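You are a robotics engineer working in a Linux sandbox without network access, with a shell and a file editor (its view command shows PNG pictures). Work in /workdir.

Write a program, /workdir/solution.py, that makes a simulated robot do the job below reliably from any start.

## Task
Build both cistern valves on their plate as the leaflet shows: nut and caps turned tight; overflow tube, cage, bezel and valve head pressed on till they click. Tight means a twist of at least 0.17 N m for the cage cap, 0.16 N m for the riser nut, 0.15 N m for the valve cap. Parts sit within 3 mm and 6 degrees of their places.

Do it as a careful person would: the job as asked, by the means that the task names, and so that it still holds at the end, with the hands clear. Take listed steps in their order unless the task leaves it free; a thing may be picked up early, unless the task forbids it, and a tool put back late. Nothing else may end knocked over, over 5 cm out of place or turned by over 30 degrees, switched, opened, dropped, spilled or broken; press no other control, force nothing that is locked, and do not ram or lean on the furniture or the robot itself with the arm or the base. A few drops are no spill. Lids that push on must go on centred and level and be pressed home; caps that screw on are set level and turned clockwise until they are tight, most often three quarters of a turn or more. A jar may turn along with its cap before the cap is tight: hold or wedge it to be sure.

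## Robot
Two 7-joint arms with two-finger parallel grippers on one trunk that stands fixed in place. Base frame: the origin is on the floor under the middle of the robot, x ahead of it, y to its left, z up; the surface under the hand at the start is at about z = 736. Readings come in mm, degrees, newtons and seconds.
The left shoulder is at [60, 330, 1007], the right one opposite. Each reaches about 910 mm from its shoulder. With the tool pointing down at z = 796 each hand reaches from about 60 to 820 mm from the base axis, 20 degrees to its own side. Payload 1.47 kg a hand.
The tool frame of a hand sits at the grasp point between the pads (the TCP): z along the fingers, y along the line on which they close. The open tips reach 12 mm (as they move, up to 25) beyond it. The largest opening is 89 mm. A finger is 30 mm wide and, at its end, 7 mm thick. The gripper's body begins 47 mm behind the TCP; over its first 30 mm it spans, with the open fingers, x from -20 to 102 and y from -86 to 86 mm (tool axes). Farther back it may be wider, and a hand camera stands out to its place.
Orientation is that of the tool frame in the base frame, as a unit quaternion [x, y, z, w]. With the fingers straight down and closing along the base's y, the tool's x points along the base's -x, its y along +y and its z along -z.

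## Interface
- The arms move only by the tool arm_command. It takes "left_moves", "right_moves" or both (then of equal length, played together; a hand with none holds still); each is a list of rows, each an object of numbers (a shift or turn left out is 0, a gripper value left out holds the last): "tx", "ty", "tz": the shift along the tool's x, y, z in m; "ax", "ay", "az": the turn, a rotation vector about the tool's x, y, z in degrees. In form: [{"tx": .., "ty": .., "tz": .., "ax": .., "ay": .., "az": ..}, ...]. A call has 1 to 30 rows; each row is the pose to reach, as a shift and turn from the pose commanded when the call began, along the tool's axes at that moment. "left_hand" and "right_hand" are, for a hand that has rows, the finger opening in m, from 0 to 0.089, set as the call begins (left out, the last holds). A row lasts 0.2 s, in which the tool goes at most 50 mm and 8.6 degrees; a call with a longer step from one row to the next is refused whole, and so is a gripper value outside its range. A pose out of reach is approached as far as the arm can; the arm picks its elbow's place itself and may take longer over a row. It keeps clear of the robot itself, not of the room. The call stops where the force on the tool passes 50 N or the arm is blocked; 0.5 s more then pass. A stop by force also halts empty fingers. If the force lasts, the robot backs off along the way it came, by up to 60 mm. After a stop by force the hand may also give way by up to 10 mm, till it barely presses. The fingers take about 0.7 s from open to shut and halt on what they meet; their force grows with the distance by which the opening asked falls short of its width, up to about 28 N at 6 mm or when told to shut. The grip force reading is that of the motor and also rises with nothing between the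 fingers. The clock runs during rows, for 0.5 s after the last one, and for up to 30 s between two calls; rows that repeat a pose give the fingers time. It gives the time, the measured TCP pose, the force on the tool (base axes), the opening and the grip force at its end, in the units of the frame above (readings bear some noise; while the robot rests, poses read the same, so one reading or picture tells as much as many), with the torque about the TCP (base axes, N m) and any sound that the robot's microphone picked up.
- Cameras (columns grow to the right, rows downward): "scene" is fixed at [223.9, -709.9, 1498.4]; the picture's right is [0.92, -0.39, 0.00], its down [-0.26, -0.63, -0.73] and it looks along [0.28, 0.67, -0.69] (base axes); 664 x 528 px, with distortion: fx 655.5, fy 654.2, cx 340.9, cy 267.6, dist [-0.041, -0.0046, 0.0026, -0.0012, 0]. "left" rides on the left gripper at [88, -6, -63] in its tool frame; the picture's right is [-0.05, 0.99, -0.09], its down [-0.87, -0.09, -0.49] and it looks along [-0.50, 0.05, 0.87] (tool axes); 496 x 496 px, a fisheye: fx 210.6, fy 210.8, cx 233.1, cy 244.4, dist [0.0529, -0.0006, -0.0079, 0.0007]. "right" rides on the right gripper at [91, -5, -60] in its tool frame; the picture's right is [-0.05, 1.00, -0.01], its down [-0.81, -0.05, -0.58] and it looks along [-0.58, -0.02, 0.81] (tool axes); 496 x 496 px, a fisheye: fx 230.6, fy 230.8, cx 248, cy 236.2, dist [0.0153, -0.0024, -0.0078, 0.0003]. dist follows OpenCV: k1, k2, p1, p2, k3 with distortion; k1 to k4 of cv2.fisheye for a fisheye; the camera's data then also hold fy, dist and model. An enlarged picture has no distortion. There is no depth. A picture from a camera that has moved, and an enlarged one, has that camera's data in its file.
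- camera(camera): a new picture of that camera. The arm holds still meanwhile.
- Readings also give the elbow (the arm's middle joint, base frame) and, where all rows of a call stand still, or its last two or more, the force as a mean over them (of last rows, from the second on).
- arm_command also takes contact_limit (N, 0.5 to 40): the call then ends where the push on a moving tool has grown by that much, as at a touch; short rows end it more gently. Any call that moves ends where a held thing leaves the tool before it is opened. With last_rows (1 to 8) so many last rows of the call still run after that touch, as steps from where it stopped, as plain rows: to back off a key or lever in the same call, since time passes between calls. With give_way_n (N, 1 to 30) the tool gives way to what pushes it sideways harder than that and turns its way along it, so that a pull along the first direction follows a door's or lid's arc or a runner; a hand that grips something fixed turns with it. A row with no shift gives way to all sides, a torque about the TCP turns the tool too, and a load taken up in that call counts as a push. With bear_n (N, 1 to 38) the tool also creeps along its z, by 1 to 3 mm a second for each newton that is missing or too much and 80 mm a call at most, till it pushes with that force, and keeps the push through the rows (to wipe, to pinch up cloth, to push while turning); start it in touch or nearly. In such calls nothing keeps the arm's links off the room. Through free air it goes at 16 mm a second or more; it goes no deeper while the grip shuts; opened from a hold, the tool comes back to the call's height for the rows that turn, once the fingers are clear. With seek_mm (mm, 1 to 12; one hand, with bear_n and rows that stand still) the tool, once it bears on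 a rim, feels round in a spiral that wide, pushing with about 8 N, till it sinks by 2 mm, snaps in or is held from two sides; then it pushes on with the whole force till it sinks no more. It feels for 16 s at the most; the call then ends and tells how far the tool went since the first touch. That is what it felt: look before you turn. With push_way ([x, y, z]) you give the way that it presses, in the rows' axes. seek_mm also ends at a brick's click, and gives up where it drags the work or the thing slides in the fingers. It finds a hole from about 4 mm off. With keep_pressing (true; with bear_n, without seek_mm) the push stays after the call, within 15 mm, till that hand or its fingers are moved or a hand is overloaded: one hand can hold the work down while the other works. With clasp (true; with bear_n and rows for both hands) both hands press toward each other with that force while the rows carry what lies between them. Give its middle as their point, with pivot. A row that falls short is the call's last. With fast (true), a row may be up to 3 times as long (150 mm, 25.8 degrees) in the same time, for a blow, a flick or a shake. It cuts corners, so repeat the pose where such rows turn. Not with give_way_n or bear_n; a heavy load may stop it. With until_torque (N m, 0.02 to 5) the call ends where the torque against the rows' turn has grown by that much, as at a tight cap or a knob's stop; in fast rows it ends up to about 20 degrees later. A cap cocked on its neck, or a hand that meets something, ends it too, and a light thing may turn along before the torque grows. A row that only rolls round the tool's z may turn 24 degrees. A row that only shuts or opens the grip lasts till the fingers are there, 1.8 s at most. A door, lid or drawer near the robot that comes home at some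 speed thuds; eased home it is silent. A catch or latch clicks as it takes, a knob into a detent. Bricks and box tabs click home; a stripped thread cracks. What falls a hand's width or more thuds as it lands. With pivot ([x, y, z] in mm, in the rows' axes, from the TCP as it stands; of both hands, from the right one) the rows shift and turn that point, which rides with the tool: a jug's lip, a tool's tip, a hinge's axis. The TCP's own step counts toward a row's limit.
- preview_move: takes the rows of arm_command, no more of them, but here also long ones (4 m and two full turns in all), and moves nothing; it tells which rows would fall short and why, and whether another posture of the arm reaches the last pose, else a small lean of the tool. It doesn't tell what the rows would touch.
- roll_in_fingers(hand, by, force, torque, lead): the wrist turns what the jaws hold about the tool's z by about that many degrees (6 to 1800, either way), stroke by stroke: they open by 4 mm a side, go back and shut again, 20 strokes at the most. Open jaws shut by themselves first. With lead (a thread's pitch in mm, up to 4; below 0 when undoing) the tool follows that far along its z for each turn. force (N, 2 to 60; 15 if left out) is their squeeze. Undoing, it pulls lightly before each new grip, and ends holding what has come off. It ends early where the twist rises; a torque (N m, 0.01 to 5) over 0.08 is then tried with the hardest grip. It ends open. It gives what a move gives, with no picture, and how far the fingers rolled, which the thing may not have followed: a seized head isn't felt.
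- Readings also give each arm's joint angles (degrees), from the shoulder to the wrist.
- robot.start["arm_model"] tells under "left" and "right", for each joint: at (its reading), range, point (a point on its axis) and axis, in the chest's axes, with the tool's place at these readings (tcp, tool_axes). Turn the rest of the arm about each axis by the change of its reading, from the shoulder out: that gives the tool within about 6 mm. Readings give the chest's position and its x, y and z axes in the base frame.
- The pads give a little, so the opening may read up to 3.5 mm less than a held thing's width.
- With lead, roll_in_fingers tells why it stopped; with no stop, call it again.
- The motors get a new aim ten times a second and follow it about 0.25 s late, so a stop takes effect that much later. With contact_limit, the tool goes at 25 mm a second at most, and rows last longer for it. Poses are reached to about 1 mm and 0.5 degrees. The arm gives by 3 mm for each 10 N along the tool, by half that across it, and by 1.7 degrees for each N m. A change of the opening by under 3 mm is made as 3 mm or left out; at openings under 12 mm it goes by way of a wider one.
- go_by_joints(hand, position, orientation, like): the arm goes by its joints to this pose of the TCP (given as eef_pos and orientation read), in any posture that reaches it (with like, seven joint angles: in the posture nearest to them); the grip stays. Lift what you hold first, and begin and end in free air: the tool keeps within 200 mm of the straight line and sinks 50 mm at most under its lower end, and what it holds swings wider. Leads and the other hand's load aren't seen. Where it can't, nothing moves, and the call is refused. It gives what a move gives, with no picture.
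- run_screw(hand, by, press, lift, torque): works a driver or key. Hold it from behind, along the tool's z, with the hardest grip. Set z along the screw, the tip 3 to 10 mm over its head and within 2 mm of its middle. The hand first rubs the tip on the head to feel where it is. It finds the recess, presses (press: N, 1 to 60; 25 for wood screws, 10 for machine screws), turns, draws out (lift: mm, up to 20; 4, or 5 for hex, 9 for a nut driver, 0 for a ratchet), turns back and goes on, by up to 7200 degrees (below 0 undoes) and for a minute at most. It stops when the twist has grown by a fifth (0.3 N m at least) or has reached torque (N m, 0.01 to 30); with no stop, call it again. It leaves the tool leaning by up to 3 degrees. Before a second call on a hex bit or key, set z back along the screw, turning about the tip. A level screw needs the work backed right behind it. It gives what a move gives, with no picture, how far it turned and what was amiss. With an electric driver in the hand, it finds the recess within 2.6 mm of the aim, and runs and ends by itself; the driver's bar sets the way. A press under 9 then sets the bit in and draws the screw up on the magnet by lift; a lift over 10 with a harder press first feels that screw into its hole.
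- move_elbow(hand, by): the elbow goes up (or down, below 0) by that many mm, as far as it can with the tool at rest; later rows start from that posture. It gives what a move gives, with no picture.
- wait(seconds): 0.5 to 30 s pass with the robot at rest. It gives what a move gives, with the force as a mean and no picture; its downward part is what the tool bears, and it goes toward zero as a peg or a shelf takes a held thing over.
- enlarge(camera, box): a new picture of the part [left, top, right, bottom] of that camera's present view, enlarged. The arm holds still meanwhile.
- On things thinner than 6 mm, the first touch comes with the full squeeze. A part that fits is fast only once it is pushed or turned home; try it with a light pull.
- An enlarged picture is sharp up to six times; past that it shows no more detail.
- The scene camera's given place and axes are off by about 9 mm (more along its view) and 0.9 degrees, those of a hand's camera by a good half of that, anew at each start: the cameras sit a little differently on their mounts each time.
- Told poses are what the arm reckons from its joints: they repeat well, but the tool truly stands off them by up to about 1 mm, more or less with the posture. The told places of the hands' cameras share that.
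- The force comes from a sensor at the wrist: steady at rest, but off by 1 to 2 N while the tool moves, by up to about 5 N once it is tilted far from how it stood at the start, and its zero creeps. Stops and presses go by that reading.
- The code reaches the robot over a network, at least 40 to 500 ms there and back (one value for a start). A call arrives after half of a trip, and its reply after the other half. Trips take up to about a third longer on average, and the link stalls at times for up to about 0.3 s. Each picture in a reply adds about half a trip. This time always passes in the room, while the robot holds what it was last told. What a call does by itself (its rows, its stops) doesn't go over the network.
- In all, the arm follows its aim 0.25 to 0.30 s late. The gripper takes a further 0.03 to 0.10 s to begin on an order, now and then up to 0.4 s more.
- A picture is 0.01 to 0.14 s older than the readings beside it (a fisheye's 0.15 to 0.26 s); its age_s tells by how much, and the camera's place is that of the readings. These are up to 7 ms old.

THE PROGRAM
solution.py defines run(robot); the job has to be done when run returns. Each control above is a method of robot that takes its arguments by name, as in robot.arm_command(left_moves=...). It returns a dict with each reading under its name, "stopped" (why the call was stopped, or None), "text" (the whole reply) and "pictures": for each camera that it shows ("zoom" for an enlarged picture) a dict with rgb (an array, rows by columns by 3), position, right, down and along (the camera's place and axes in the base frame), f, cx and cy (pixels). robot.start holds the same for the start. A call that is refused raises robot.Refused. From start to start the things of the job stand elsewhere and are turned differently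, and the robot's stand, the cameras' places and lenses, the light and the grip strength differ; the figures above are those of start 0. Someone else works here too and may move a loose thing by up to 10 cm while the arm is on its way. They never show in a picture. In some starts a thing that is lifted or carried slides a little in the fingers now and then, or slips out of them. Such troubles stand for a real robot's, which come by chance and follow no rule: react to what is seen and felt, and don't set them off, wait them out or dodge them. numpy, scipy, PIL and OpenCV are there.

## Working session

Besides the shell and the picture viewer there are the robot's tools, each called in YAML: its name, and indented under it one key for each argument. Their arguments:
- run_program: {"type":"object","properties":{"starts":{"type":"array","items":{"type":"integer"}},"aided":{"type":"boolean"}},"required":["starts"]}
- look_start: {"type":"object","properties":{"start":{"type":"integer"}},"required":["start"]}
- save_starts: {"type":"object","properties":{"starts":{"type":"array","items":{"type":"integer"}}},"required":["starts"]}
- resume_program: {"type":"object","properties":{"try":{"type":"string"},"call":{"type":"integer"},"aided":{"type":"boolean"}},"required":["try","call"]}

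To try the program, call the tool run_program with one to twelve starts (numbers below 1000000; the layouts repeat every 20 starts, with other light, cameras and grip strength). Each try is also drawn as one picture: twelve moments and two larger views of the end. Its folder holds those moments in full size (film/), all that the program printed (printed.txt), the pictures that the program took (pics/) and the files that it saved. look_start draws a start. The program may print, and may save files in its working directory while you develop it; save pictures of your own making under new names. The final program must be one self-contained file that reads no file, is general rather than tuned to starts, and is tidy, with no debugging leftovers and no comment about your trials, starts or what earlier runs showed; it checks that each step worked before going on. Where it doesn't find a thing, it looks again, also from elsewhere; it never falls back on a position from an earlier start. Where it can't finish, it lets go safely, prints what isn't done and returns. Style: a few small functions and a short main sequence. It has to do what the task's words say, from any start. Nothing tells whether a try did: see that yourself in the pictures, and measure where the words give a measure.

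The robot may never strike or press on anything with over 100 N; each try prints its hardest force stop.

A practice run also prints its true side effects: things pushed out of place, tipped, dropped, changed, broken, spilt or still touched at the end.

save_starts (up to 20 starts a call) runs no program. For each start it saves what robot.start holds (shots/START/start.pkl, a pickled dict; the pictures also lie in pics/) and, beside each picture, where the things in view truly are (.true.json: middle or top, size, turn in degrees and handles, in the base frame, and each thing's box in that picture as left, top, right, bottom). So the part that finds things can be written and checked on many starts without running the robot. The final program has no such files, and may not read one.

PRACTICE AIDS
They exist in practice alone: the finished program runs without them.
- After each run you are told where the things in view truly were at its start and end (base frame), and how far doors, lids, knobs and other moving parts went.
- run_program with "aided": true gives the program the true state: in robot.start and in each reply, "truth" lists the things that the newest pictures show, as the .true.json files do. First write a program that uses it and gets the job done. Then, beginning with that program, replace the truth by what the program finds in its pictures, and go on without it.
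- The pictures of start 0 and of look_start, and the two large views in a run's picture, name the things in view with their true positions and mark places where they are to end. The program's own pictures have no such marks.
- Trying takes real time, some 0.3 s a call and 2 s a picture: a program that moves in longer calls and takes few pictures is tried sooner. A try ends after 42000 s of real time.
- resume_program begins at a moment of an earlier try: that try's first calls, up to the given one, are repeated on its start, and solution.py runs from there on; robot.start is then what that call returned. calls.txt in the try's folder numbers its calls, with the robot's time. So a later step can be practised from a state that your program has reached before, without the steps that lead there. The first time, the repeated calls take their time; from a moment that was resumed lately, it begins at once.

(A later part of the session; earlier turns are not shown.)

```bash
cd /workdir; cat src/7_fit.py src/8_main.py; cat dev/hooks.py dev/m_a.py; cat build.sh
```

```text
# ---------------------------------------------------------------- fitting

def lower(arm, hand, end, *careful):
    """Feels down to a height above the hand's pose, slowest near the careful heights; tells if it touched."""
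    heights = [arm.aim.at[2] - hand.at[2]]
    while heights[-1] > end:
        heights.append(max(end, heights[-1] - (1 if any(-3 < heights[-1] - z < 8 for z in careful) else 3)))
    return arm.follow([hand.moved(z * UP) for z in heights], contact_limit=3)


def lowest_way(bench, body, hand, wanted):
    """How near the hand can come to the wanted height above its pose without meeting the body's valve."""
    stack = np.vstack([other.skin for other in bench.stack(body)])
    return next((z for z in np.arange(wanted, 100, 0.5) if hand.moved(z * UP).gap(stack) > 0.5), 100)


def put_on(arm, bench, step):
    """Centres the held part over its post and pushes it down as far as the hand can go."""
    home, post = bench.home(step), bench.fitted[step.post]
    rise = entry(bench, home)
    hover = approach(arm, bench, home)[1].moved((rise + 20) * UP)
    bench.recentre(measure(arm, bench, post, hover, 4, 0.4 * (post.height > 80), bench.stack(post)))
    check_load(arm)
    home = bench.home(step)
    hand = carried(arm.hand, arm.load, home)
    low = lowest_way(bench, home, hand, -4)
    arm.go(hand.moved((rise + 2) * UP))
    if step.name == "cone washer":  # held so lightly that it stays round, it passes on no force
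        lower(arm, hand, rise - 12, rise)
    else:
        mouth = post.top[2] - home.foot[2]
        while lower(arm, hand, low, rise, mouth, step.rest):
            height = arm.hand.at[2] - hand.at[2]
            if height < step.rest + np.clip((mouth - step.rest) / 2, 2.5, 7):
                arm.press(min(step.push, 28), hand.at[2] + low)
                break
            if not arm.seek() and height > step.rest + 5:
                raise Trouble(f"the {step.name} does not go on")
            hand = hand.moved((arm.aim.at - hand.at) * FLAT)
    print(' put_on',step.name,arm.load.foot-home.foot,'low',low,'rise %.1f'%rise)
    release(arm, 30 + step.hold)


def inspect(arm, bench, step):
    """Where on its valve the part now sits."""
    home, post = bench.home(step), bench.fitted[step.post]
    home = home.moved((home.middle - post.top)[2] * post.axis * FLAT)
    rise = entry(bench, home) + 2
    view = arm.look(home.moved(rise / 2 * UP), 6 + rise / 3)
    match, seen = locate(home, [view], np.outer(np.arange(-3, rise, 0.5), post.axis), (1, 1, 3), 2, bench.stack(home))
    print(' after %.2f col %.1f'%(match,view.off_colour(seen, bench.stack(home))),seen.foot-home.foot,arm.name,step.name)
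    if match < 0.35 or view.off_colour(seen, bench.stack(home)) > 6:
        raise Trouble(f"the {step.name} is not on its valve")
    return replace(home, foot=home.foot * FLAT + seen.foot * UP)


def push_on_top(arm, bench, step, body):
    """Presses a part down with the fingertips on its rim."""
    rim = body.scale * body.shape.corner[body.shape.corner[:, 1] == body.shape.height, 0].min()
    width, points = 2 * rim + (-3 if step.clicks else 2.5), bench.beside(body)
    hands = [Hand(body.top, pointing_down(angle), width).back(fingertip(width)) for angle in range(0, 360, 15)]
    hand = easiest(arm, hands, points)
    low = lowest_way(bench, body, hand, bench.home(step).foot[2] - body.foot[2] - 4)
    travel(arm, bench, hand.moved(10 * UP))
    if lower(arm, hand, low, 0, low + 4):
        arm.press(step.push + 4, hand.at[2] + low)
    arm.go(hand.moved((40 + entry(bench, body) - body.height) * UP))
    arm.grip(2 * body.radius + 10)


def push_cage(arm, bench):
    """Presses the cage down by its sides, when its top is covered."""
    cage = bench.fitted["valve cage"]
    hands = [grip_on(cage, 0.5 * cage.height, angle, 55).back(-12).opened(14) for angle in range(0, 360, 10)]
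    hand = easiest(arm, hands, bench.obstacles(cage.name))
    travel(arm, bench, hand.back(50))
    arm.feel(hand, 4, 4)
    arm.centre_on(cage.middle)
    arm.grip(0)
    arm.press(36, hand.at[2] - 7)
    arm.grip(hand.width)
    arm.go(hand.back(50))


def steady(arms, bench, cap):
    """Grips the valve head from the side, as the riser would turn with the cap; gives the arm that does."""
    head = bench.fitted["valve head"]
    arm = min(arms, key=lambda arm: arm.side * (bench.fitted["seat"].foot - head.foot)[1])
    hands = [grip_on(head, 0.9 * head.height, -angle * arm.side, 90) for angle in (70, 80, 90)]
    hand = easiest(arm, [hand.opened(16).back(-7) for hand in hands], bench.beside(cap))
    make_way(arms, arm, bench)
    travel(arm, bench, hand.back(45))
    match, seen = locate(head, [arm.look(head)], around(4) @ hand.axes.T, (1, 0.1, 1), 0, [cap, *bench.stack(head)])
    print(' steady',match,seen.foot-head.foot,arm.reply[arm.name+'_joint angles'])
    if match < 0.3 or arm.feel(hand.moved((seen.foot - head.foot) * [1, 1, 0.5]), 5, 4):
        raise Trouble("the valve head cannot be held")
    arm.centre_on(seen.middle)
    arm.grip(0)
    return arm


def strokes(arms, bench, step):
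    """The longest easy clockwise stroke on a cap or nut: (arm, the hand's first pose, degrees)."""
    body, points, options = bench.home(step), bench.obstacles(step.name), []
    points = points[norm(points - body.middle) < 350]
    for arm, lean in itertools.product(arms, (0, 30, 35, 40)):
        depth = body.height - 9 if lean else step.hold * body.scale - 1
        hands = [grip_on(body, depth, angle, lean) for angle in range(360, 0, -10)]
        costs = np.array(2 * [effort(arm, hand.opened(10), points) for hand in hands])
        options += [(costs[i:i + n + 1].max() / 2 + 600 / n + lean / 2 + 80 * (lean > 0), arm, hands[i], 10 * n)
                    for i in range(36) for n in range(3, 19)]
    cost, *choice = min(options, key=first)
    if cost == np.inf:
        raise Trouble(f"no way to turn the {body.name}")
    return choice


def turned(hand, centre, start, end):
    """Poses that turn the hand clockwise, between two angles, down the thread through the centre."""
    angles = np.linspace(start, end, int(abs(end - start) / 8.2) + 2)[1:]
    return [hand.moved(-centre).moved(centre - PITCH * angle / 360 * UP, turn(-angle * UP)) for angle in angles]


def wind(arm, centre, stroke, torque):
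    """Grips and turns through a stroke; gives how far it got, which is less once the twist is well past the torque.

    The hand shifts with any side force, which could lever the valve out of its snap fit.
    """
    arm.centre_on(centre)
    rest, idle, clicks = arm.strain, arm.twist(centre), arm.clicks
    arm.grip(0)
    if arm.hand.width < 32:
        raise Trouble("the fingers missed what they should turn")
    done = firm = slow = 0
    while done < stroke and firm < 10 and arm.clicks == clicks:
        shift = 0.2 * (arm.strain - rest) * FLAT
        hand, centre = arm.aim.moved(shift), centre + shift
        stopped = arm.follow(turned(hand, centre, 0, 2 if slow else min(24, stroke - done)), until_torque=0.13 + slow / 5)
        done += wrap(bearing(hand.axes[:, 1]) - bearing(arm.aim.axes[:, 1])) + 1e-3
        excess = arm.twist(centre) - idle - torque
        firm += (excess > 0.05) + 10 * (excess > 0.2)
        slow = 5 if stopped else max(slow - 1, excess > -0.05)
        print(' %.0f:%.2f(%.0f)'%(done,excess+torque,norm((arm.strain-rest)[:2])),end='')
    print()
    return done, firm >= 10


def screw(arms, bench, step, body):
    """Turns a cap or nut down, stroke by stroke, until it is tight; gives the arm that did it."""
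    arm, last, stroke = strokes(arms, bench, step)
    print(' strokes',arm.name,arm.attitude(last),stroke)
    make_way(arms, arm, bench)
    start, clicks = last.opened(10).moved(body.foot - bench.home(step).foot), arm.clicks
    travel(arm, bench, start.moved(20 * UP))
    arm.feel(start, 3, 4)
    seen = locate(body, [arm.look(body)], around(3), (1.5, 1, 1), 0, bench.stack(body))[1]
    start = start.moved((seen.foot - body.foot) * FLAT)
    for _ in range(2600 // stroke + 2):
        done, tight = wind(arm, seen.middle, stroke, step.torque)
        arm.grip(start.width)
        if arm.clicks < clicks:
            raise Trouble("a snap fit came loose")
        if tight:
            arm.go(arm.aim.moved(40 * UP))
            return arm
        start = start.moved(-min(PITCH * done / 360, start.at[2] - last.at[2]) * UP)
        arm.follow(turned(start, seen.middle, done, 0) + [start])
    raise Trouble(f"the {step.name} does not get tight")


def tighten(arms, bench, step, body):
    """Screws a cap or nut tight, with the other hand's help where it takes that; gives the arm that turned."""
    if step.post != "valve head":
        return screw(arms, bench, step, body)
    holder = steady(arms, bench, body)
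    bench.hands = [holder.hand]
    try:
        return screw([arm for arm in arms if arm is not holder], bench, step, body)
    finally:
        bench.hands = []
        holder.grip(holder.hand.width + 16)
        holder.go(holder.aim.back(120))


# ---------------------------------------------------------------- the job

def visit(arms, bench, step):
    """Brings a hand over the part's place, unless one is there; gives its arm."""
    home = bench.home(step)
    for arm in arms:
        if norm((arm.hand.at - home.foot) * FLAT) < 25 and arm.hand.axes[2, 2] < -0.99 and arm.hand.width > 2 * home.radius:
            return arm
    arm = nearest(arms, home)
    place = home.foot + (max(entry(bench, home), home.height + step.rest) + 50) * UP
    hands = [Hand(place, pointing_down(angle), 2 * home.radius + 10) for angle in range(0, 360, 15)]
    make_way(arms, arm, bench)
    travel(arm, bench, easiest(arm, hands, bench.beside(home)))
    return arm


def make_click(arms, bench, step, suspects):
    """Presses on the suspects in turn while a click is missing, be it unheard or undone by a pop."""
    for suspect in suspects:
        if sum(arm.clicks for arm in arms) >= bench.clicks + step.clicks:
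            return
        arm = visit(arms, bench, step)
        if suspect.name == "valve cage" and suspect is not step:
            push_cage(arm, bench)
        else:
            push_on_top(arm, bench, suspect, bench.home(suspect).moved(suspect.rest * UP))


def settle(arms, bench, step):
    """Sees how the part sits on its valve, and presses or turns it home."""
    home = bench.home(step)
    below = [other for other in LEAFLET if other.clicks and other.name in [body.name for body in bench.stack(home)]]
    body = inspect(visit(arms, bench, step), bench, step)
    if body.foot[2] < home.foot[2] + step.rest + 5:
        make_click(arms, bench, step, [step] * step.clicks + (below[1:] or below))
    if step.torque:
        tighten(arms, bench, step, body)
    elif not step.clicks and body.foot[2] > home.foot[2] + 2.5:
        push_on_top(visit(arms, bench, step), bench, step, body)
    elif body.foot[2] < home.foot[2] + 2.5:
        return body
    return inspect(visit(arms, bench, step), bench, step)


def free_hands(arms, bench):
    """Opens the hands; one that carries a part sets it down first."""
    for arm in arms:
        if arm.gripping and not arm.held:
            arm.grip(arm.hand.width + 16)
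        elif arm.held and (sees_load(arm) or arm.gripping):
            set_down(arm, bench, arm)
        arm.held = None


def find_again(arms, bench, step):
    """After a mishap, looks for the part on its valve and on the table."""
    last = bench.loose.get(step.name) or arms[0].load or arms[1].load or bench.home(step)
    taken = step.name not in bench.loose
    free_hands(arms, bench)
    with suppress(Trouble):
        if taken and (step.name in bench.loose or inspect(visit(arms, bench, step), bench, step)):
            return
    look_for(arms, bench, step.name, last.middle)


def install(arms, bench, step):
    """Gets one part from the table to its place, with several tries."""
    for tries in range(7):
        try:
            if tries:
                find_again(arms, bench, step)
            if step.name in bench.loose:
                put_on(fetch(arms, bench, step), bench, step)
            body, home = settle(arms, bench, step), bench.home(step)
            if body.foot[2] < home.foot[2] + 5:
                bench.fitted[step.name], bench.clicks = home, sum(arm.clicks for arm in arms)
                return
            print(f"The {step.name} sits too high.")
            bench.loose[step.name] = body
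            put_on(fetch(arms, bench, step), bench, step)
        except (Trouble, arms[0].robot.Refused) as trouble:
            print(f"At the {step.name}: {trouble}.")
    raise Trouble(f"the {step.name} could not be fitted")


def run(robot):
    arms, bench = [Arm(robot, "left"), Arm(robot, "right")], Bench()
    try:
        get_ready(arms, bench)
        for step in LEAFLET:
            install(arms, bench, step)
    except (Trouble, robot.Refused) as trouble:
        print(f"Stopped: {trouble}. Not fitted:", ", ".join(s.name for s in LEAFLET if s.name not in bench.fitted))
    with suppress(Trouble, robot.Refused):
        free_hands(arms, bench)
        make_way(arms, None, bench)

# ======================= dev hooks
import pickle, time, traceback, io, sys
np.set_printoptions(precision=2,suppress=True,linewidth=200)
class Spy:
    def __init__(s,robot,n=0): s.r=robot; s.start=robot.start; s.Refused=robot.Refused; s.n=n; s.clock=0; s.loud=s.quiet=False
    def __getattr__(s,name):
        f=getattr(s.r,name)
        def call(**kw):
            r=f(**kw); s.n+=1; s.clock=r.get('clock',s.clock); s.last=r
            if name=='go_by_joints': print('  #%d untwist'%s.n,kw['hand'],r[kw['hand']+'_joint angles'],r['stopped'])
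            if 'out of reach' in r.get('text',''): print('  #%d'%s.n,[l[:5]+l[57:] for l in r['text'].split('\n') if 'out of reach' in l],r['left_joint angles' if 'left_moves' in kw else 'right_joint angles'])
            if name in('arm_command','roll_in_fingers','wait') and (r['stopped'] or r.get('heard') or not s.quiet and not any(f.name in('screw','release') for f in traceback.extract_stack())):
                a=kw.get('hand') or ('left' if 'left_moves' in kw else 'right' if 'right_moves' in kw else s.a); s.a=a
                o={k:(round(v,4) if isinstance(v,float) else v) for k,v in kw.items() if not k.endswith('_moves') and k not in('pivot','push_way')}
                extra={k:v for k,v in r.items() if not k.startswith(('left','right','chest','stopped')) and k not in('text','pictures','clock','truth')}
                if extra or s.loud or (o and (len(o)>1 or 'contact_limit' in o or len(kw.get(a+'_moves',[]))<3 or not list(o)[0].endswith('_hand'))) or r['stopped'] or 'sound' in r['text']:
                    extra={k:v for k,v in r.items() if not k.startswith(('left','right','chest')) and k not in('text','pictures','clock','truth') and not k.startswith('stopped')}
                    print(f'  #{s.n} {s.clock:.0f}s',name[:4],a[0],o,len(kw.get(a+'_moves',[])),r[a+'_eef_pos'],'F',r[a+'_force'],'M',r[a+'_moment'],'w',r[a+'_grip_width'],r[a+'_grip_force'],(r['stopped'] or '')[:75],extra or '')
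            return r
        return call
class Rec:
    def append(s,o):
        with open('rec.seq','ab') as h: Pk(h).dump(o)
REC=Rec(); CLS={c.__name__:c for c in (Body,Hand,View,Bench,Step)}
class Pk(pickle.Pickler):
    def persistent_id(s,o): return o.__name__ if isinstance(o,type) and o.__name__ in CLS else None
class Unpk(pickle.Unpickler):
    def persistent_load(s,n): return CLS[n]
def dump(o,f):
    with open(f,'wb') as h: Pk(h).dump(o)
def undump(f): return Unpk(open(f,'rb')).load()
def bs(b): return f'{b.name} {b.foot} ax{np.degrees(b.axis[:2]) if b.upright else b.axis} s{b.scale:.3f}'
def wrapf(owner,name,after):
    g=owner if isinstance(owner,dict) else None
    f=g[name] if g else getattr(owner,name)
    def w(*a,**k):
        r=f(*a,**k); after(r,*a,**k); return r
    if g: g[name]=w
    else: setattr(owner,name,w)
def _enl(v,arm,*a):
    v.n=arm.robot.n; REC.append(('view',v.n,replace(v,image=cv2.imencode('.png',arm.robot.last['pictures']['zoom']['rgb'])[1]),arm.name,arm.robot.last.get('truth')))
def _ov(v,arm,level): v.n=-arm.robot.n; REC.append(('mosaic',v.n,level))
def _fit(r,body,views,*a,**k):
    if all(v.n>0 for v in views):
        REC.append(('fit',[v.n for v in views],body,r,a,k))
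        if sys._getframe(2).f_code.co_name!='locate': print('  fit',[v.n for v in views],f'{r[0]:.2f}',bs(r[1]))
def _stock(r,bench,views,*a,**k):
    REC.append(('stock',[v.n for v in views],dict(bench.__dict__,loose=dict(bench.loose),fitted=dict(bench.fitted))))
    print('stock',len(bench.loose),'level %.1f scale %.3f'%(bench.level,bench.scale),'; '.join(f'{b.name} {b.middle.round()}' for b in bench.loose.values()))
def hook():
    G=globals()
    wrapf(Arm,'enlarge',_enl); wrapf(Arm,'overview',_ov); wrapf(G,'fit',_fit); wrapf(Bench,'take_stock',_stock)
    _p=Arm.press
    def press(arm,*a):
        z=[]; f=arm.follow
        def fo(*a,**k):
            r=f(*a,**k); z.append('%.1f:%.0f(%.0f)%s'%(arm.hand.at[2],arm.force[2],norm(arm.force[:2]),arm.reply.get('heard',''))); return r
        arm.follow=fo; p=arm.hand.at
        try: return _p(arm,*a)
        finally: del arm.follow; print('  press #%d'%arm.robot.n,np.array(a),' '.join(z),'drift',(arm.hand.at-p)[:2])
    Arm.press=press
    wrapf(G,'locate',lambda r,b,vs,*a:(REC.append(('locate',[v.n for v in vs],b,r,a)),print('  fit loc',[v.n for v in vs],'%.2f'%r[0],bs(r[1]),r[1].foot-b.foot)))
    wrapf(G,'calibrate',lambda r,arm,*a:print('cal',arm.name,arm.mount,bs(r)))
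    wrapf(G,'inspect',lambda r,arm,bench,step:tru(arm.robot,bench,step.name))
    wrapf(G,'choose_spot',lambda r,arm,*a:print(' spot',r.at,arm.attitude(r)))
    wrapf(Arm,'seek',lambda r,arm:print('  seek',r,arm.hand.at))
    wrapf(G,'feel_plate',lambda r,*a:print('rise',r))
    wrapf(G,'choose_grip',lambda r,arms,*a:print(' grip',r[0].name,r[1].at,r[0].attitude(r[1]),'w %.1f'%r[1].width,r[2]))
    wrapf(G,'sees_load',lambda r,arm,*a:print('  held',arm.held.foot,np.degrees(arm.held.axis[:2]),[((arm.load.middle-x['centre']).round(1).tolist(),x.get('tilt')) for x in arm.robot.last.get('truth') or [] if x['name']==arm.held.name],'q',arm.reply[arm.name+'_joint angles']))
def save(robot,arms,bench,tag):
    dump((robot.n,[{k:v for k,v in a.__dict__.items() if k not in('robot','reply')} for a in arms],bench),f'state{robot.n}.pkl')
    print(f'== {tag} at call {robot.n}, {robot.clock:.0f}s',flush=True)
def begin(robot,state=None):
    hook(); robot=Spy(robot)
    if state is None:
        arms,bench=[Arm(robot,'left'),Arm(robot,'right')],Bench(); get_ready(arms,bench)
    else:
        robot.n,ds,bench=undump(state); arms=[]; bench.hands=[]
        r=robot.start if 'left_eef_pos' in robot.start and 'right_eef_pos' in robot.start else None
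        if r is None: robot.a='left'; r=robot.wait(seconds=.5)
        for d in ds:
            a=Arm.__new__(Arm); a.__dict__.update(d); a.robot=robot; a.clicks=0; a.read(r); arms.append(a)
    return robot,arms,bench

def tru(robot,bench,name):
    for x in robot.last.get('truth') or []:
        if x['name']==name: print(' TRUE',name,x['centre'],'yaw',x.get('yaw'),'tilt',x.get('tilt'),'levels',(np.array(x['foot_top_z'])-bench.level)/bench.scale-10)
STATE=None; N=19
def run(robot):
    try:
        robot,arms,bench=begin(robot,STATE)
        for step in LEAFLET[:N]:
            if step.name in bench.fitted: continue
            save(robot,arms,bench,step.name)
            install(arms,bench,step)
        make_way(arms,None,bench)
        save(robot,arms,bench,'end')
    except Exception:
        print(robot.last['text']); traceback.print_exc(file=sys.stdout)
    finally: print(' '*4000)
#!/bin/bash
# build.sh [dev main file]
cd /workdir; cat src/[0-9]_*.py > solution.py
if [ -n "$1" ]; then cat dev/hooks.py "$@" >> solution.py; fi
python -c "import runpy; runpy.run_path('/workdir/solution.py')" && wc -l solution.py
```

```bash
cd /workdir; ls runs | tail -5; for s in 0 3 4; do echo == $s; grep -E "TOUCH|^rise|^cal" runs/044_start$s/printed.txt | cut -c1-150; done
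```

```text
042_start6
043_start6
044_start0
044_start3
044_start4
== 0
cal left [  6.69  -7.96 -11.47  -0.05  -0.06  -0.24] outlet [489.02 106.24 750.  ] ax[0. 0.] s0.961
rise -0.2586399744291157
cal right [-1.1  -1.19 -4.9  -0.28 -0.01 -0.22] outlet [487.74 106.78 749.74] ax[0. 0.] s0.961
  TOUCH cone washer right -2.74 table -3.74 mount -0.53 lean 0
  TOUCH outlet seal left 3.13 table 1.63 mount -9.48 lean 0
  TOUCH outlet seal left 2.53 table 1.73 mount -10.76 lean 0
  TOUCH outlet seal left 1.62 table 1.73 mount -11.36 lean 0
  TOUCH grit filter right -1.30 table -3.63 mount -0.32 lean 0
  TOUCH half flush float right -0.36 table -3.79 mount -0.49 lean 0
  TOUCH riser nut right -1.30 table -3.90 mount 0.67 lean 0
  TOUCH float spacer left -3.78 table -1.05 mount -6.94 lean 0
  TOUCH float stop right 1.27 table -3.75 mount -1.12 lean 0
  TOUCH float stop right 0.59 table -3.75 mount -1.21 lean 0
  TOUCH full flush float right -0.17 table -3.59 mount -0.80 lean 0
  TOUCH fill float right -0.63 table -3.92 mount -0.24 lean 0
  TOUCH fill float right -0.17 table -3.72 mount -0.32 lean 0
  TOUCH valve head left -2.51 table -1.90 mount -5.95 lean 0
  TOUCH cage cap left 0.08 table -0.75 mount -7.02 lean 0
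  TOUCH diaphragm right 2.84 table 0.41 mount -3.23 lean 0
== 3
cal left [ 2.24 -0.7   5.63 -0.2  -0.3  -0.4 ] outlet [464.5  131.15 750.  ] ax[0. 0.] s1.039
rise -7.358639923329861
cal right [-0.06 -2.75 -4.09 -0.28  0.24 -0.25] outlet [464.19 131.35 742.64] ax[0. 0.] s1.059
  TOUCH cone washer left -0.14 table -1.43 mount 12.82 lean 0
  TOUCH outlet seal left 3.73 table 2.53 mount 9.03 lean 0
  TOUCH grit filter left -0.42 table -1.46 mount 10.94 lean 0
  TOUCH half flush float left -1.31 table -1.43 mount 12.08 lean 0
  TOUCH riser nut right -1.20 table -1.37 mount -1.13 lean 0
  TOUCH float spacer left -1.03 table -1.47 mount 12.59 lean 0
  TOUCH float stop left 0.72 table -1.33 mount 11.45 lean 0
  TOUCH full flush float left -0.50 table -1.53 mount 12.25 lean 0
  TOUCH full flush float left -0.06 table -1.43 mount 12.10 lean 0
  TOUCH fill float right -0.31 table -1.99 mount -1.30 lean 0
  TOUCH valve head left -1.30 table -1.67 mount 13.38 lean 0
  TOUCH cage cap right 0.57 table -1.53 mount -1.99 lean 0
  TOUCH cage cap right 0.37 table -1.63 mount -2.13 lean 0
  TOUCH diaphragm right 4.36 table 3.33 mount -6.35 lean 0
  TOUCH diaphragm left 4.43 table 3.23 mount 8.43 lean 0
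  TOUCH diaphragm left 2.39 table 3.33 mount 7.81 lean 0
  TOUCH diaphragm left 1.16 table 3.43 mount 7.61 lean 0
  TOUCH diaphragm left 0.46 table 3.33 mount 7.61 lean 0
  TOUCH diaphragm left 0.38 table 3.33 mount 7.42 lean 0
  TOUCH diaphragm left -0.11 table 3.13 mount 7.68 lean 0
== 4
cal left [-0.61 -6.37 -3.88  0.54 -0.01  0.06] outlet [491.18  99.2  750.  ] ax[0. 0.] s0.988
rise 7.041360174292322
cal right [ 3.49 -3.28 -5.44 -0.09  0.08  0.05] outlet [491.44 100.03 757.04] ax[0. 0.] s0.989
  TOUCH cone washer right -0.39 table -1.07 mount -3.04 lean 0
  TOUCH outlet seal left 3.59 table 2.49 mount -10.23 lean 0
  TOUCH half flush float left -1.12 table -1.00 mount -7.67 lean 0
  TOUCH riser nut right -0.70 table -1.15 mount -2.50 lean 0
  TOUCH float spacer left -1.07 table -1.14 mount -7.05 lean 0
  TOUCH float stop right 1.67 table -1.16 mount -4.46 lean 0
  TOUCH full flush float left -0.34 table -1.30 mount -7.14 lean 0
  TOUCH fill float right -0.37 table -1.01 mount -3.42 lean 0
  TOUCH valve head left -0.98 table -1.38 mount -6.29 lean 0
  TOUCH cage cap left 0.20 table -1.56 mount -6.89 lean 0
  TOUCH diaphragm right 3.84 table 3.10 mount -7.41 lean 0
```

```bash
cd /workdir; sed -n '/== diaphragm/,$p' runs/044_start4/printed.txt | head -40 | cut -c1-260
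```

```text
== diaphragm at call 849, 1343s
 grip right [350.59  -3.51 781.34] [-0.    0.   21.67] w 12.2 14
  fit loc [854] 0.78 diaphragm [351.22  -3.57 746.41] ax[-0.  0.] s0.989 [ 0.63 -0.06 -0.42]
  measure diaphragm right 0.78 col 0.8 [ 0.63  0.1  -0.42] 
  #856 1364s arm_ r {'contact_limit': 3} 11 [350.6, -3.9, 775.3] F [0.2, 0.2, -0.3] M [-0.01, -0.02, -0.02] w 26.4 0.1 stopped in row 6 (right hand): the force on the tool changed by as much as  
  press #858 [  2.   765.26] 774.9:4(1) 775.1:1(0) drift [0.1 0.1]
  TOUCH diaphragm right 3.84 table 3.10 mount -7.41 lean 0
  #860 1369s arm_ r {'right_hand': 0.0082} 1 [351.2, -2.9, 785.1] F [-0.1, -0.1, 2.3] M [-0.01, 0.03, -0.02] w 8.8 0.2  
  fit loc [862] 0.17 diaphragm [350.74  -3.8  773.28] ax[ 0.34 -0.1 ] s0.989 [-0.05  0.12 -6.08]
  LOAD diaphragm right 0.17 [-0.08  0.1  -6.08]
  held [-0.69  0.   34.85] [ 0.1 -0. ] [([0.8, -0.9, 33.9], 0)] q [-8.2, 15.2, 56.1, 134.3, -19.9, 38.9, -7.3]
At the diaphragm: the diaphragm has slipped.
  fit loc [863] 0.17 diaphragm [350.73  -3.78 773.27] ax[ 0.34 -0.1 ] s0.989 [-0.05  0.14 -6.09]
  LOAD diaphragm right 0.17 [-0.09  0.12 -6.09]
  held [-0.69  0.   34.85] [ 0.1 -0. ] [([0.8, -0.9, 33.9], 0)] q [-8.2, 15.2, 56.1, 134.3, -19.9, 38.9, -7.3]
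  fit loc [866] 0.44 diaphragm [488.23 -23.77 885.88] ax[0.85 0.06] s0.989 [-0.06  0.58  9.25]
 after 0.44 col 2.8 [-0.06  0.58  9.25] right diaphragm
 TRUE diaphragm [350.0, -3.0, 753.0] yaw -47.0 tilt 0 levels [-11.17   4.  ]
  fit loc [867] 0.44 diaphragm [488.18 -23.73 885.71] ax[ 0.82 -0.07] s0.989 [-0.11  0.62  9.08]
 after 0.44 col 2.8 [-0.11  0.62  9.08] right diaphragm
 TRUE diaphragm [350.0, -3.0, 753.0] yaw -47.0 tilt 0 levels [-11.17   4.  ]
  #868 1378s arm_ r {'right_hand': 0.0025} 2 [489.0, -24.2, 941.4] F [0.2, 0.1, -0.1] M [-0.01, -0.01, -0.02] w 1.5 0.0  
  #870 1384s arm_ r {'contact_limit': 3} 22 [488.0, -23.9, 911.6] F [0.3, 0.2, -0.3] M [-0.01, 0.02, -0.02] w 1.5 0.1  
  #871 1385s arm_ r {'contact_limit': 3} 1 [488.0, -23.9, 912.0] F [0.4, 0.2, -0.3] M [-0.02, 0.02, -0.02] w 1.5 0.1  
  #873 1388s arm_ r {'right_hand': 0.0386} 1 [487.9, -24.1, 950.2] F [0.4, 0.2, -0.4] M [-0.03, 0.03, -0.02] w 38.7 0.1  
  fit loc [874] 0.50 diaphragm [488.1  -23.8  884.83] ax[-0.81 -0.66] s0.989 [-0.2   0.55  8.2 ]
 after 0.50 col 2.9 [-0.2   0.55  8.2 ] right diaphragm
 TRUE diaphragm [350.0, -3.0, 753.0] yaw -47.0 tilt 0 levels [-11.17   4.  ]
The diaphragm sits too high.
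 grip right [488.29 -24.35 919.35] [0.   0.   4.49] w 12.2 14
  fit loc [877] 0.46 diaphragm [488.05 -23.26 884.94] ax[-0. -0.] s0.989 [-0.24  1.09  0.1 ]
  measure diaphragm right 0.46 col 2.8 [-0.94  0.6   0.1 ] 
  #879 1399s arm_ r {'contact_limit': 4} 5 [488.2, -23.2, 918.8] F [0.5, 0.2, -0.3] M [-0.02, 0.05, -0.02] w 25.5 0.1  
  #880 1400s arm_ r {'right_hand': 0.0082} 1 [488.3, -23.3, 919.0] F [0.5, 0.2, -0.3] M [-0.03, 0.04, -0.02] w 7.7 0.1  
  fit loc [882] 0.15 diaphragm [487.81 -23.28 920.8 ] ax[0. 0.] s0.989 [0.04 0.02 5.47]
  LOAD diaphragm right 0.15 [0.01 0.04 5.47]
  held [-0.16 -0.   34.06] [-0. -0.] [([137.8, -20.3, 169.9], 0)] q [-13.5, 19.0, 55.3, 105.1, -17.2, 64.9, 7.7]
At the diaphragm: the diaphragm has slipped.
  fit loc [883] 0.15 diaphragm [487.81 -23.29 920.81] ax[0. 0.] s0.989 [0.03 0.01 5.48]
  LOAD diaphragm right 0.15 [0.02 0.03 5.48]
```

```bash
cd /workdir; for s in 0 3 4; do echo "######## $s"; sed '/== diaphragm/,$d' runs/044_start$s/printed.txt | grep -E "^==|measure|LOAD|put_on|^ after|seek |^At " | cut -c1-130 | awk '{$1=$1};1' | grep -v "^==" | head -120; done | head -150
```

```text
######## 0
measure cone washer right 0.83 col 0.4 [ 0.64 0.03 -1.32]
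LOAD cone washer right 0.79 [ 0.1 -0.71 0.56]
measure inlet right 0.82 col 5.8 [ 0.6 -1.29 -2.23]
LOAD cone washer right 0.78 [ 0.3 -0.15 0.02]
put_on cone washer [ 0.53 -0.34 33.89] low -1.0 rise 36.1
after 0.52 col 6.8 [ 0.01 0.58 -4.04] right cone washer
At the cone washer: the cone washer is not on its valve.
after 0.41 col 6.1 [-0.15 0.57 -3.79] right cone washer
At the cone washer: no way to take the cone washer.
At the cone washer: the cone washer is nowhere to be seen.
after 0.49 col 6.1 [-0.27 0.81 -3.81] right cone washer
At the cone washer: no way to take the cone washer.
At the cone washer: the cone washer is nowhere to be seen.
after 0.56 col 5.4 [-0.07 0.71 -3.7 ] right cone washer
after 0.54 col 5.5 [-0.07 0.71 -3.84] right cone washer
measure outlet seal left 0.81 col 1.2 [ 1.17 -0.16 -0.64]
At the outlet seal: the left arm did not get where it should.
LOAD outlet seal left 0.23 [-0.08 -0.13 -9.93]
after 0.32 col 2.8 [ 0.38 -0.16 5.55] left outlet seal
measure outlet seal left 0.73 col 0.8 [-0.44 0.5 0.08]
LOAD outlet seal left 0.74 [-0.05 0.26 -0.51]
measure outlet left 0.64 col 0.7 [-0.41 -0.2 0.69] [ 0.03 -1.62 -0. ]
LOAD outlet seal left 0.30 [-0.14 0.03 -1.49]
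At the outlet seal: the outlet seal has slipped.
LOAD outlet seal left 0.24 [-0.05 -0.12 0.11]
after 0.28 col 2.8 [-0.12 -0.25 5.07] left outlet seal
measure outlet seal left 0.72 col 1.0 [0.65 0.52 1.67]
LOAD outlet seal left 0.77 [ 0.23 -0.09 0.21]
measure outlet left 0.63 col 0.7 [-0.08 -0.2 0.58] [-0.04 -1.98 -0. ]
LOAD outlet seal left 0.78 [-0.34 0.01 -0.05]
put_on outlet seal [ 0.1 -0.11 -3.32] low -4.0 rise 8.8
after 0.83 col 0.7 [ 0.83 -0.37 1.2 ] left outlet seal
measure grit filter right 0.77 col 1.6 [ 1.12 0.92 -2.19]
LOAD grit filter right 0.70 [-0.14 -0.65 0.23]
measure inlet right 0.57 col 4.9 [-0.72 -0.27 -0.09] [0.08 0.06 0. ]
LOAD grit filter right 0.70 [ 0.37 -0.16 0.01]
seek True [503.7 -10. 843.1]
seek True [501.8 -11.6 835.5]
put_on grit filter [ 0.71 0.66 -1.14] low -3.5 rise 10.6
after 0.65 col 0.9 [ 0.02 0.15 -2. ] right grit filter
measure overflow tube right 0.73 col 0.4 [-1.24 0.56 -3.45] [ 0.01 0.29 -0.31]
LOAD overflow tube right 0.63 [ 1.09 -0.12 -0.45]
measure overflow tube right 0.71 col 0.3 [-0.27 -0.37 -3.62]
LOAD overflow tube right 0.66 [0.99 0.07 0.27]
measure outlet seal right 0.72 col 1.0 [ 0.91 0.73 -1.68] [0.13 1.16 0. ]
LOAD overflow tube right 0.67 [-0.28 -0.05 -0.03]
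put_on overflow tube [-0.44 -0.55 -2.59] low -4.0 rise 11.1
after 0.82 col 0.1 [-0.53 -0.4 4.13] left overflow tube
after 0.82 col 0.2 [-0.31 -0.54 3.89] left overflow tube
measure riser pipe right 0.82 col 0.5 [ 0.26 1.74 -2.8 ]
LOAD riser pipe right 0.82 [ 0.43 -0.42 0.06]
measure inlet right 0.84 col 4.6 [-0.31 -0.14 -0.08] [-0.25 0.03 0. ]
LOAD riser pipe right 0.83 [-0.26 -0.01 0.43]
put_on riser pipe [ 0.55 0.36 -0.04] low -4.0 rise 38.3
after 0.82 col 0.2 [ 0.61 0.11 -0.62] right riser pipe
measure half flush float right 0.89 col 1.1 [ 1.15 0.96 -2.07]
LOAD half flush float right 0.88 [ 0.23 -0.45 -0.42]
measure overflow tube right 0.75 col 0.1 [-0.19 -1.19 -2.48] [-0.04 0.19 0. ]
LOAD half flush float right 0.87 [-0.13 -0.04 -0.15]
seek True [488.3 107.5 893. ]
put_on half flush float [-0.15 -0. -0.58] low -4.0 rise 72.6
after 0.81 col 1.0 [-0.19 0.1 -0.9 ] right half flush float
measure riser nut right 0.85 col 0.2 [ 1.27 0.26 -2.43]
LOAD riser nut right 0.87 [-0.05 -0.15 -0.12]
measure riser pipe right 0.82 col 0.1 [ 0.16 0.35 -1.3 ] [-0.04 0.12 0. ]
LOAD riser nut right 0.83 [ 0.28 -0.09 -0.09]
put_on riser nut [ 0.45 0.13 17.19] low 17.5 rise 101.9
after 0.66 col 0.5 [ 0.32 -0.05 11.71] right riser nut
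after 0.70 col 0.5 [-0.11 -0.25 0.59] right riser nut
measure float spacer left 0.88 col 0.8 [-0.31 -0.23 3.58]
LOAD float spacer left 0.72 [0.06 0.26 0.33]
measure overflow tube left 0.76 col 0.2 [-0.61 -0.31 2.66] [-0.03 -1.5 -0. ]
LOAD float spacer left 0.80 [-0.24 0.13 0.57]
seek True [487. 107.4 884.1]
put_on float spacer [-0.46 -0.85 0.53] low -2.0 rise 48.3
after 0.74 col 1.7 [ 0.01 -1.02 0.33] left float spacer
measure float stop right 0.86 col 1.0 [-0. 0.4 -4.36]
LOAD float stop right 0.85 [-0.07 0.08 -0.53]
At the float stop: the right arm was stopped on its way.
LOAD float stop right 0.02 [-0.14 -0.05 0.03]
after 0.23 col 2.6 [ 0.09 -0.1 10.75] right float stop
measure float stop right 0.86 col 1.0 [-0.58 -0.76 -4.94]
LOAD float stop right 0.85 [ 0.02 -0.06 -0. ]
measure riser pipe right 0.81 col 0.3 [0.05 0.32 0.78] [ 0.41 0.3 -0. ]
LOAD float stop right 0.85 [ 0.11 0.09 -0.18]
put_on float stop [-0.48 0.22 2.77] low 2.5 rise 79.7
after 0.75 col 1.4 [-0.76 -0.37 -0.19] right float stop
measure full flush float right 0.87 col 1.1 [ 0.4 1.19 -2.34]
LOAD full flush float right 0.86 [ 0.14 -0.89 0.27]
measure overflow tube right 0.80 col 0.1 [ 0.35 -0.7 -1.9 ] [ 0.24 -0.19 0. ]
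LOAD full flush float right 0.85 [ 0.04 -0.47 0.31]
seek True [487.5 106.1 881. ]
put_on full flush float [-0.44 -1.08 -0.77] low -4.0 rise 31.9
after 0.82 col 0.9 [-0.29 -0.72 -1.02] right full flush float
measure fill float right 0.81 col 2.1 [-0.89 0.47 -2.15]
LOAD fill float right 0.85 [ 0.22 -0.28 0.57]
At the fill float: the right arm was stopped on its way.
LOAD fill float right 0.03 [ 0.11 -0.01 0. ]
after 0.17 col 3.7 [ 0.14 0.33 27.64] right fill float
measure fill float right 0.83 col 2.0 [-0.65 -0.23 -2.11]
LOAD fill float right 0.85 [ 0.43 -0.17 -0.3 ]
measure riser pipe right 0.70 col 0.1 [-0.36 -0.04 -0.02] [-0.11 -0.61 -0. ]
LOAD fill float right 0.87 [-0.4 -0.1 0.32]
put_on fill float [ 0.61 0.25 -0.32] low -4.0 rise 66.5
after 0.81 col 0.3 [ 0.42 -0.08 -1.03] right fill float
measure valve cage left 0.64 col 0.4 [ 0.16 -0.06 1.33] [ 0.13 0.05 -0.43]
LOAD valve cage left 0.52 [0.41 0.57 0.44]
measure valve cage left 0.61 col 0.1 [ 0.1 -2.59 -1.63] [0.18 0.29 0.11]
LOAD valve cage left 0.55 [-0.07 -0.28 0.37]
measure valve cage left 0.74 col 1.1 [ 1.25 -1.34 0.59]
LOAD valve cage left 0.63 [ 0.08 0.19 -0.34]
measure seat left 0.60 col 0.1 [-1.13 0.73 1.15] [-0.04 -0.28 -0. ]
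LOAD valve cage left 0.60 [-0.05 0.06 0.16]
put_on valve cage [ 1.13 -0.52 -1.38] low -4.0 rise 103.7
after 0.57 col 0.6 [-0.06 0.02 2.01] left valve cage
measure valve head left 0.76 col 0.5 [-0.06 0.15 1.28]
LOAD valve head left 0.73 [0.12 0.19 0.6 ]
measure riser pipe left 0.75 col 0.2 [-0.77 0.34 1.69] [ 0.13 -0.59 0. ]
LOAD valve head left 0.77 [-0.15 0.11 -0.09]
seek True [501.8 -12.7 893.4]
######## 3
measure cone washer left 0.80 col 0.6 [-1.28 1.68 -1.04]
LOAD cone washer left 0.56 [ 0.46 -0.09 9.67]
measure inlet left 0.74 col 7.7 [ 1.07 0.01 -1.65]
LOAD cone washer left 0.49 [ 0.08 -0.16 -8.76]
put_on cone washer [-0.01 -0.97 28.32] low -2.0 rise 39.8
after 0.79 col 0.2 [-0.3 0.24 -0.12] left cone washer
measure outlet seal left 0.83 col 0.5 [-0.67 2.71 -0.8 ]
LOAD outlet seal left 0.70 [-0.18 -0.13 -2.19]
measure outlet left 0.68 col 0.5 [-0.28 0.73 0.62] [-0.12 0.05 0. ]
LOAD outlet seal left 0.73 [ 0.05 -0.37 0.3 ]
put_on outlet seal [-0.65 -0.37 -3.88] low -4.0 rise 9.7
after 0.80 col 0.4 [-0.5 -0.77 0.48] left outlet seal
measure grit filter left 0.80 col 2.1 [ 0.08 0.37 -0.48]
LOAD grit filter left 0.75 [-0.19 0.06 0.25]
measure inlet left 0.81 col 6.8 [ 0.1 -0.24 0.87] [ 0.36 -0.49 -0. ]
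LOAD grit filter left 0.71 [0.26 0.12 0.22]
seek True [470.4 -1.2 836.3]
seek False [470.6 -0.7 835. ]
put_on grit filter [-0.23 -0.03 -0.2 ] low -4.0 rise 11.6
after 0.75 col 0.7 [ 0.02 -0.12 -0.52] left grit filter
measure overflow tube left 0.73 col 0.8 [-3.17 -1.46 -0.56] [-0.12 -0.04 -0.14]
LOAD overflow tube left 0.63 [1.44 0.39 1.15]
measure overflow tube left 0.64 col 0.6 [ 1.59 -0.28 -0.4 ]
LOAD overflow tube left 0.62 [ 0. 0.07 -0.01]
measure outlet seal left 0.73 col 0.6 [ 0.63 -0.38 -0.36] [-0.37 0.34 -0. ]
LOAD overflow tube left 0.66 [ 0.12 0.49 -0.1 ]
seek True [464.6 130.8 866.5]
put_on overflow tube [ 1.49 -1.01 -0.11] low -4.0 rise 12.2
```

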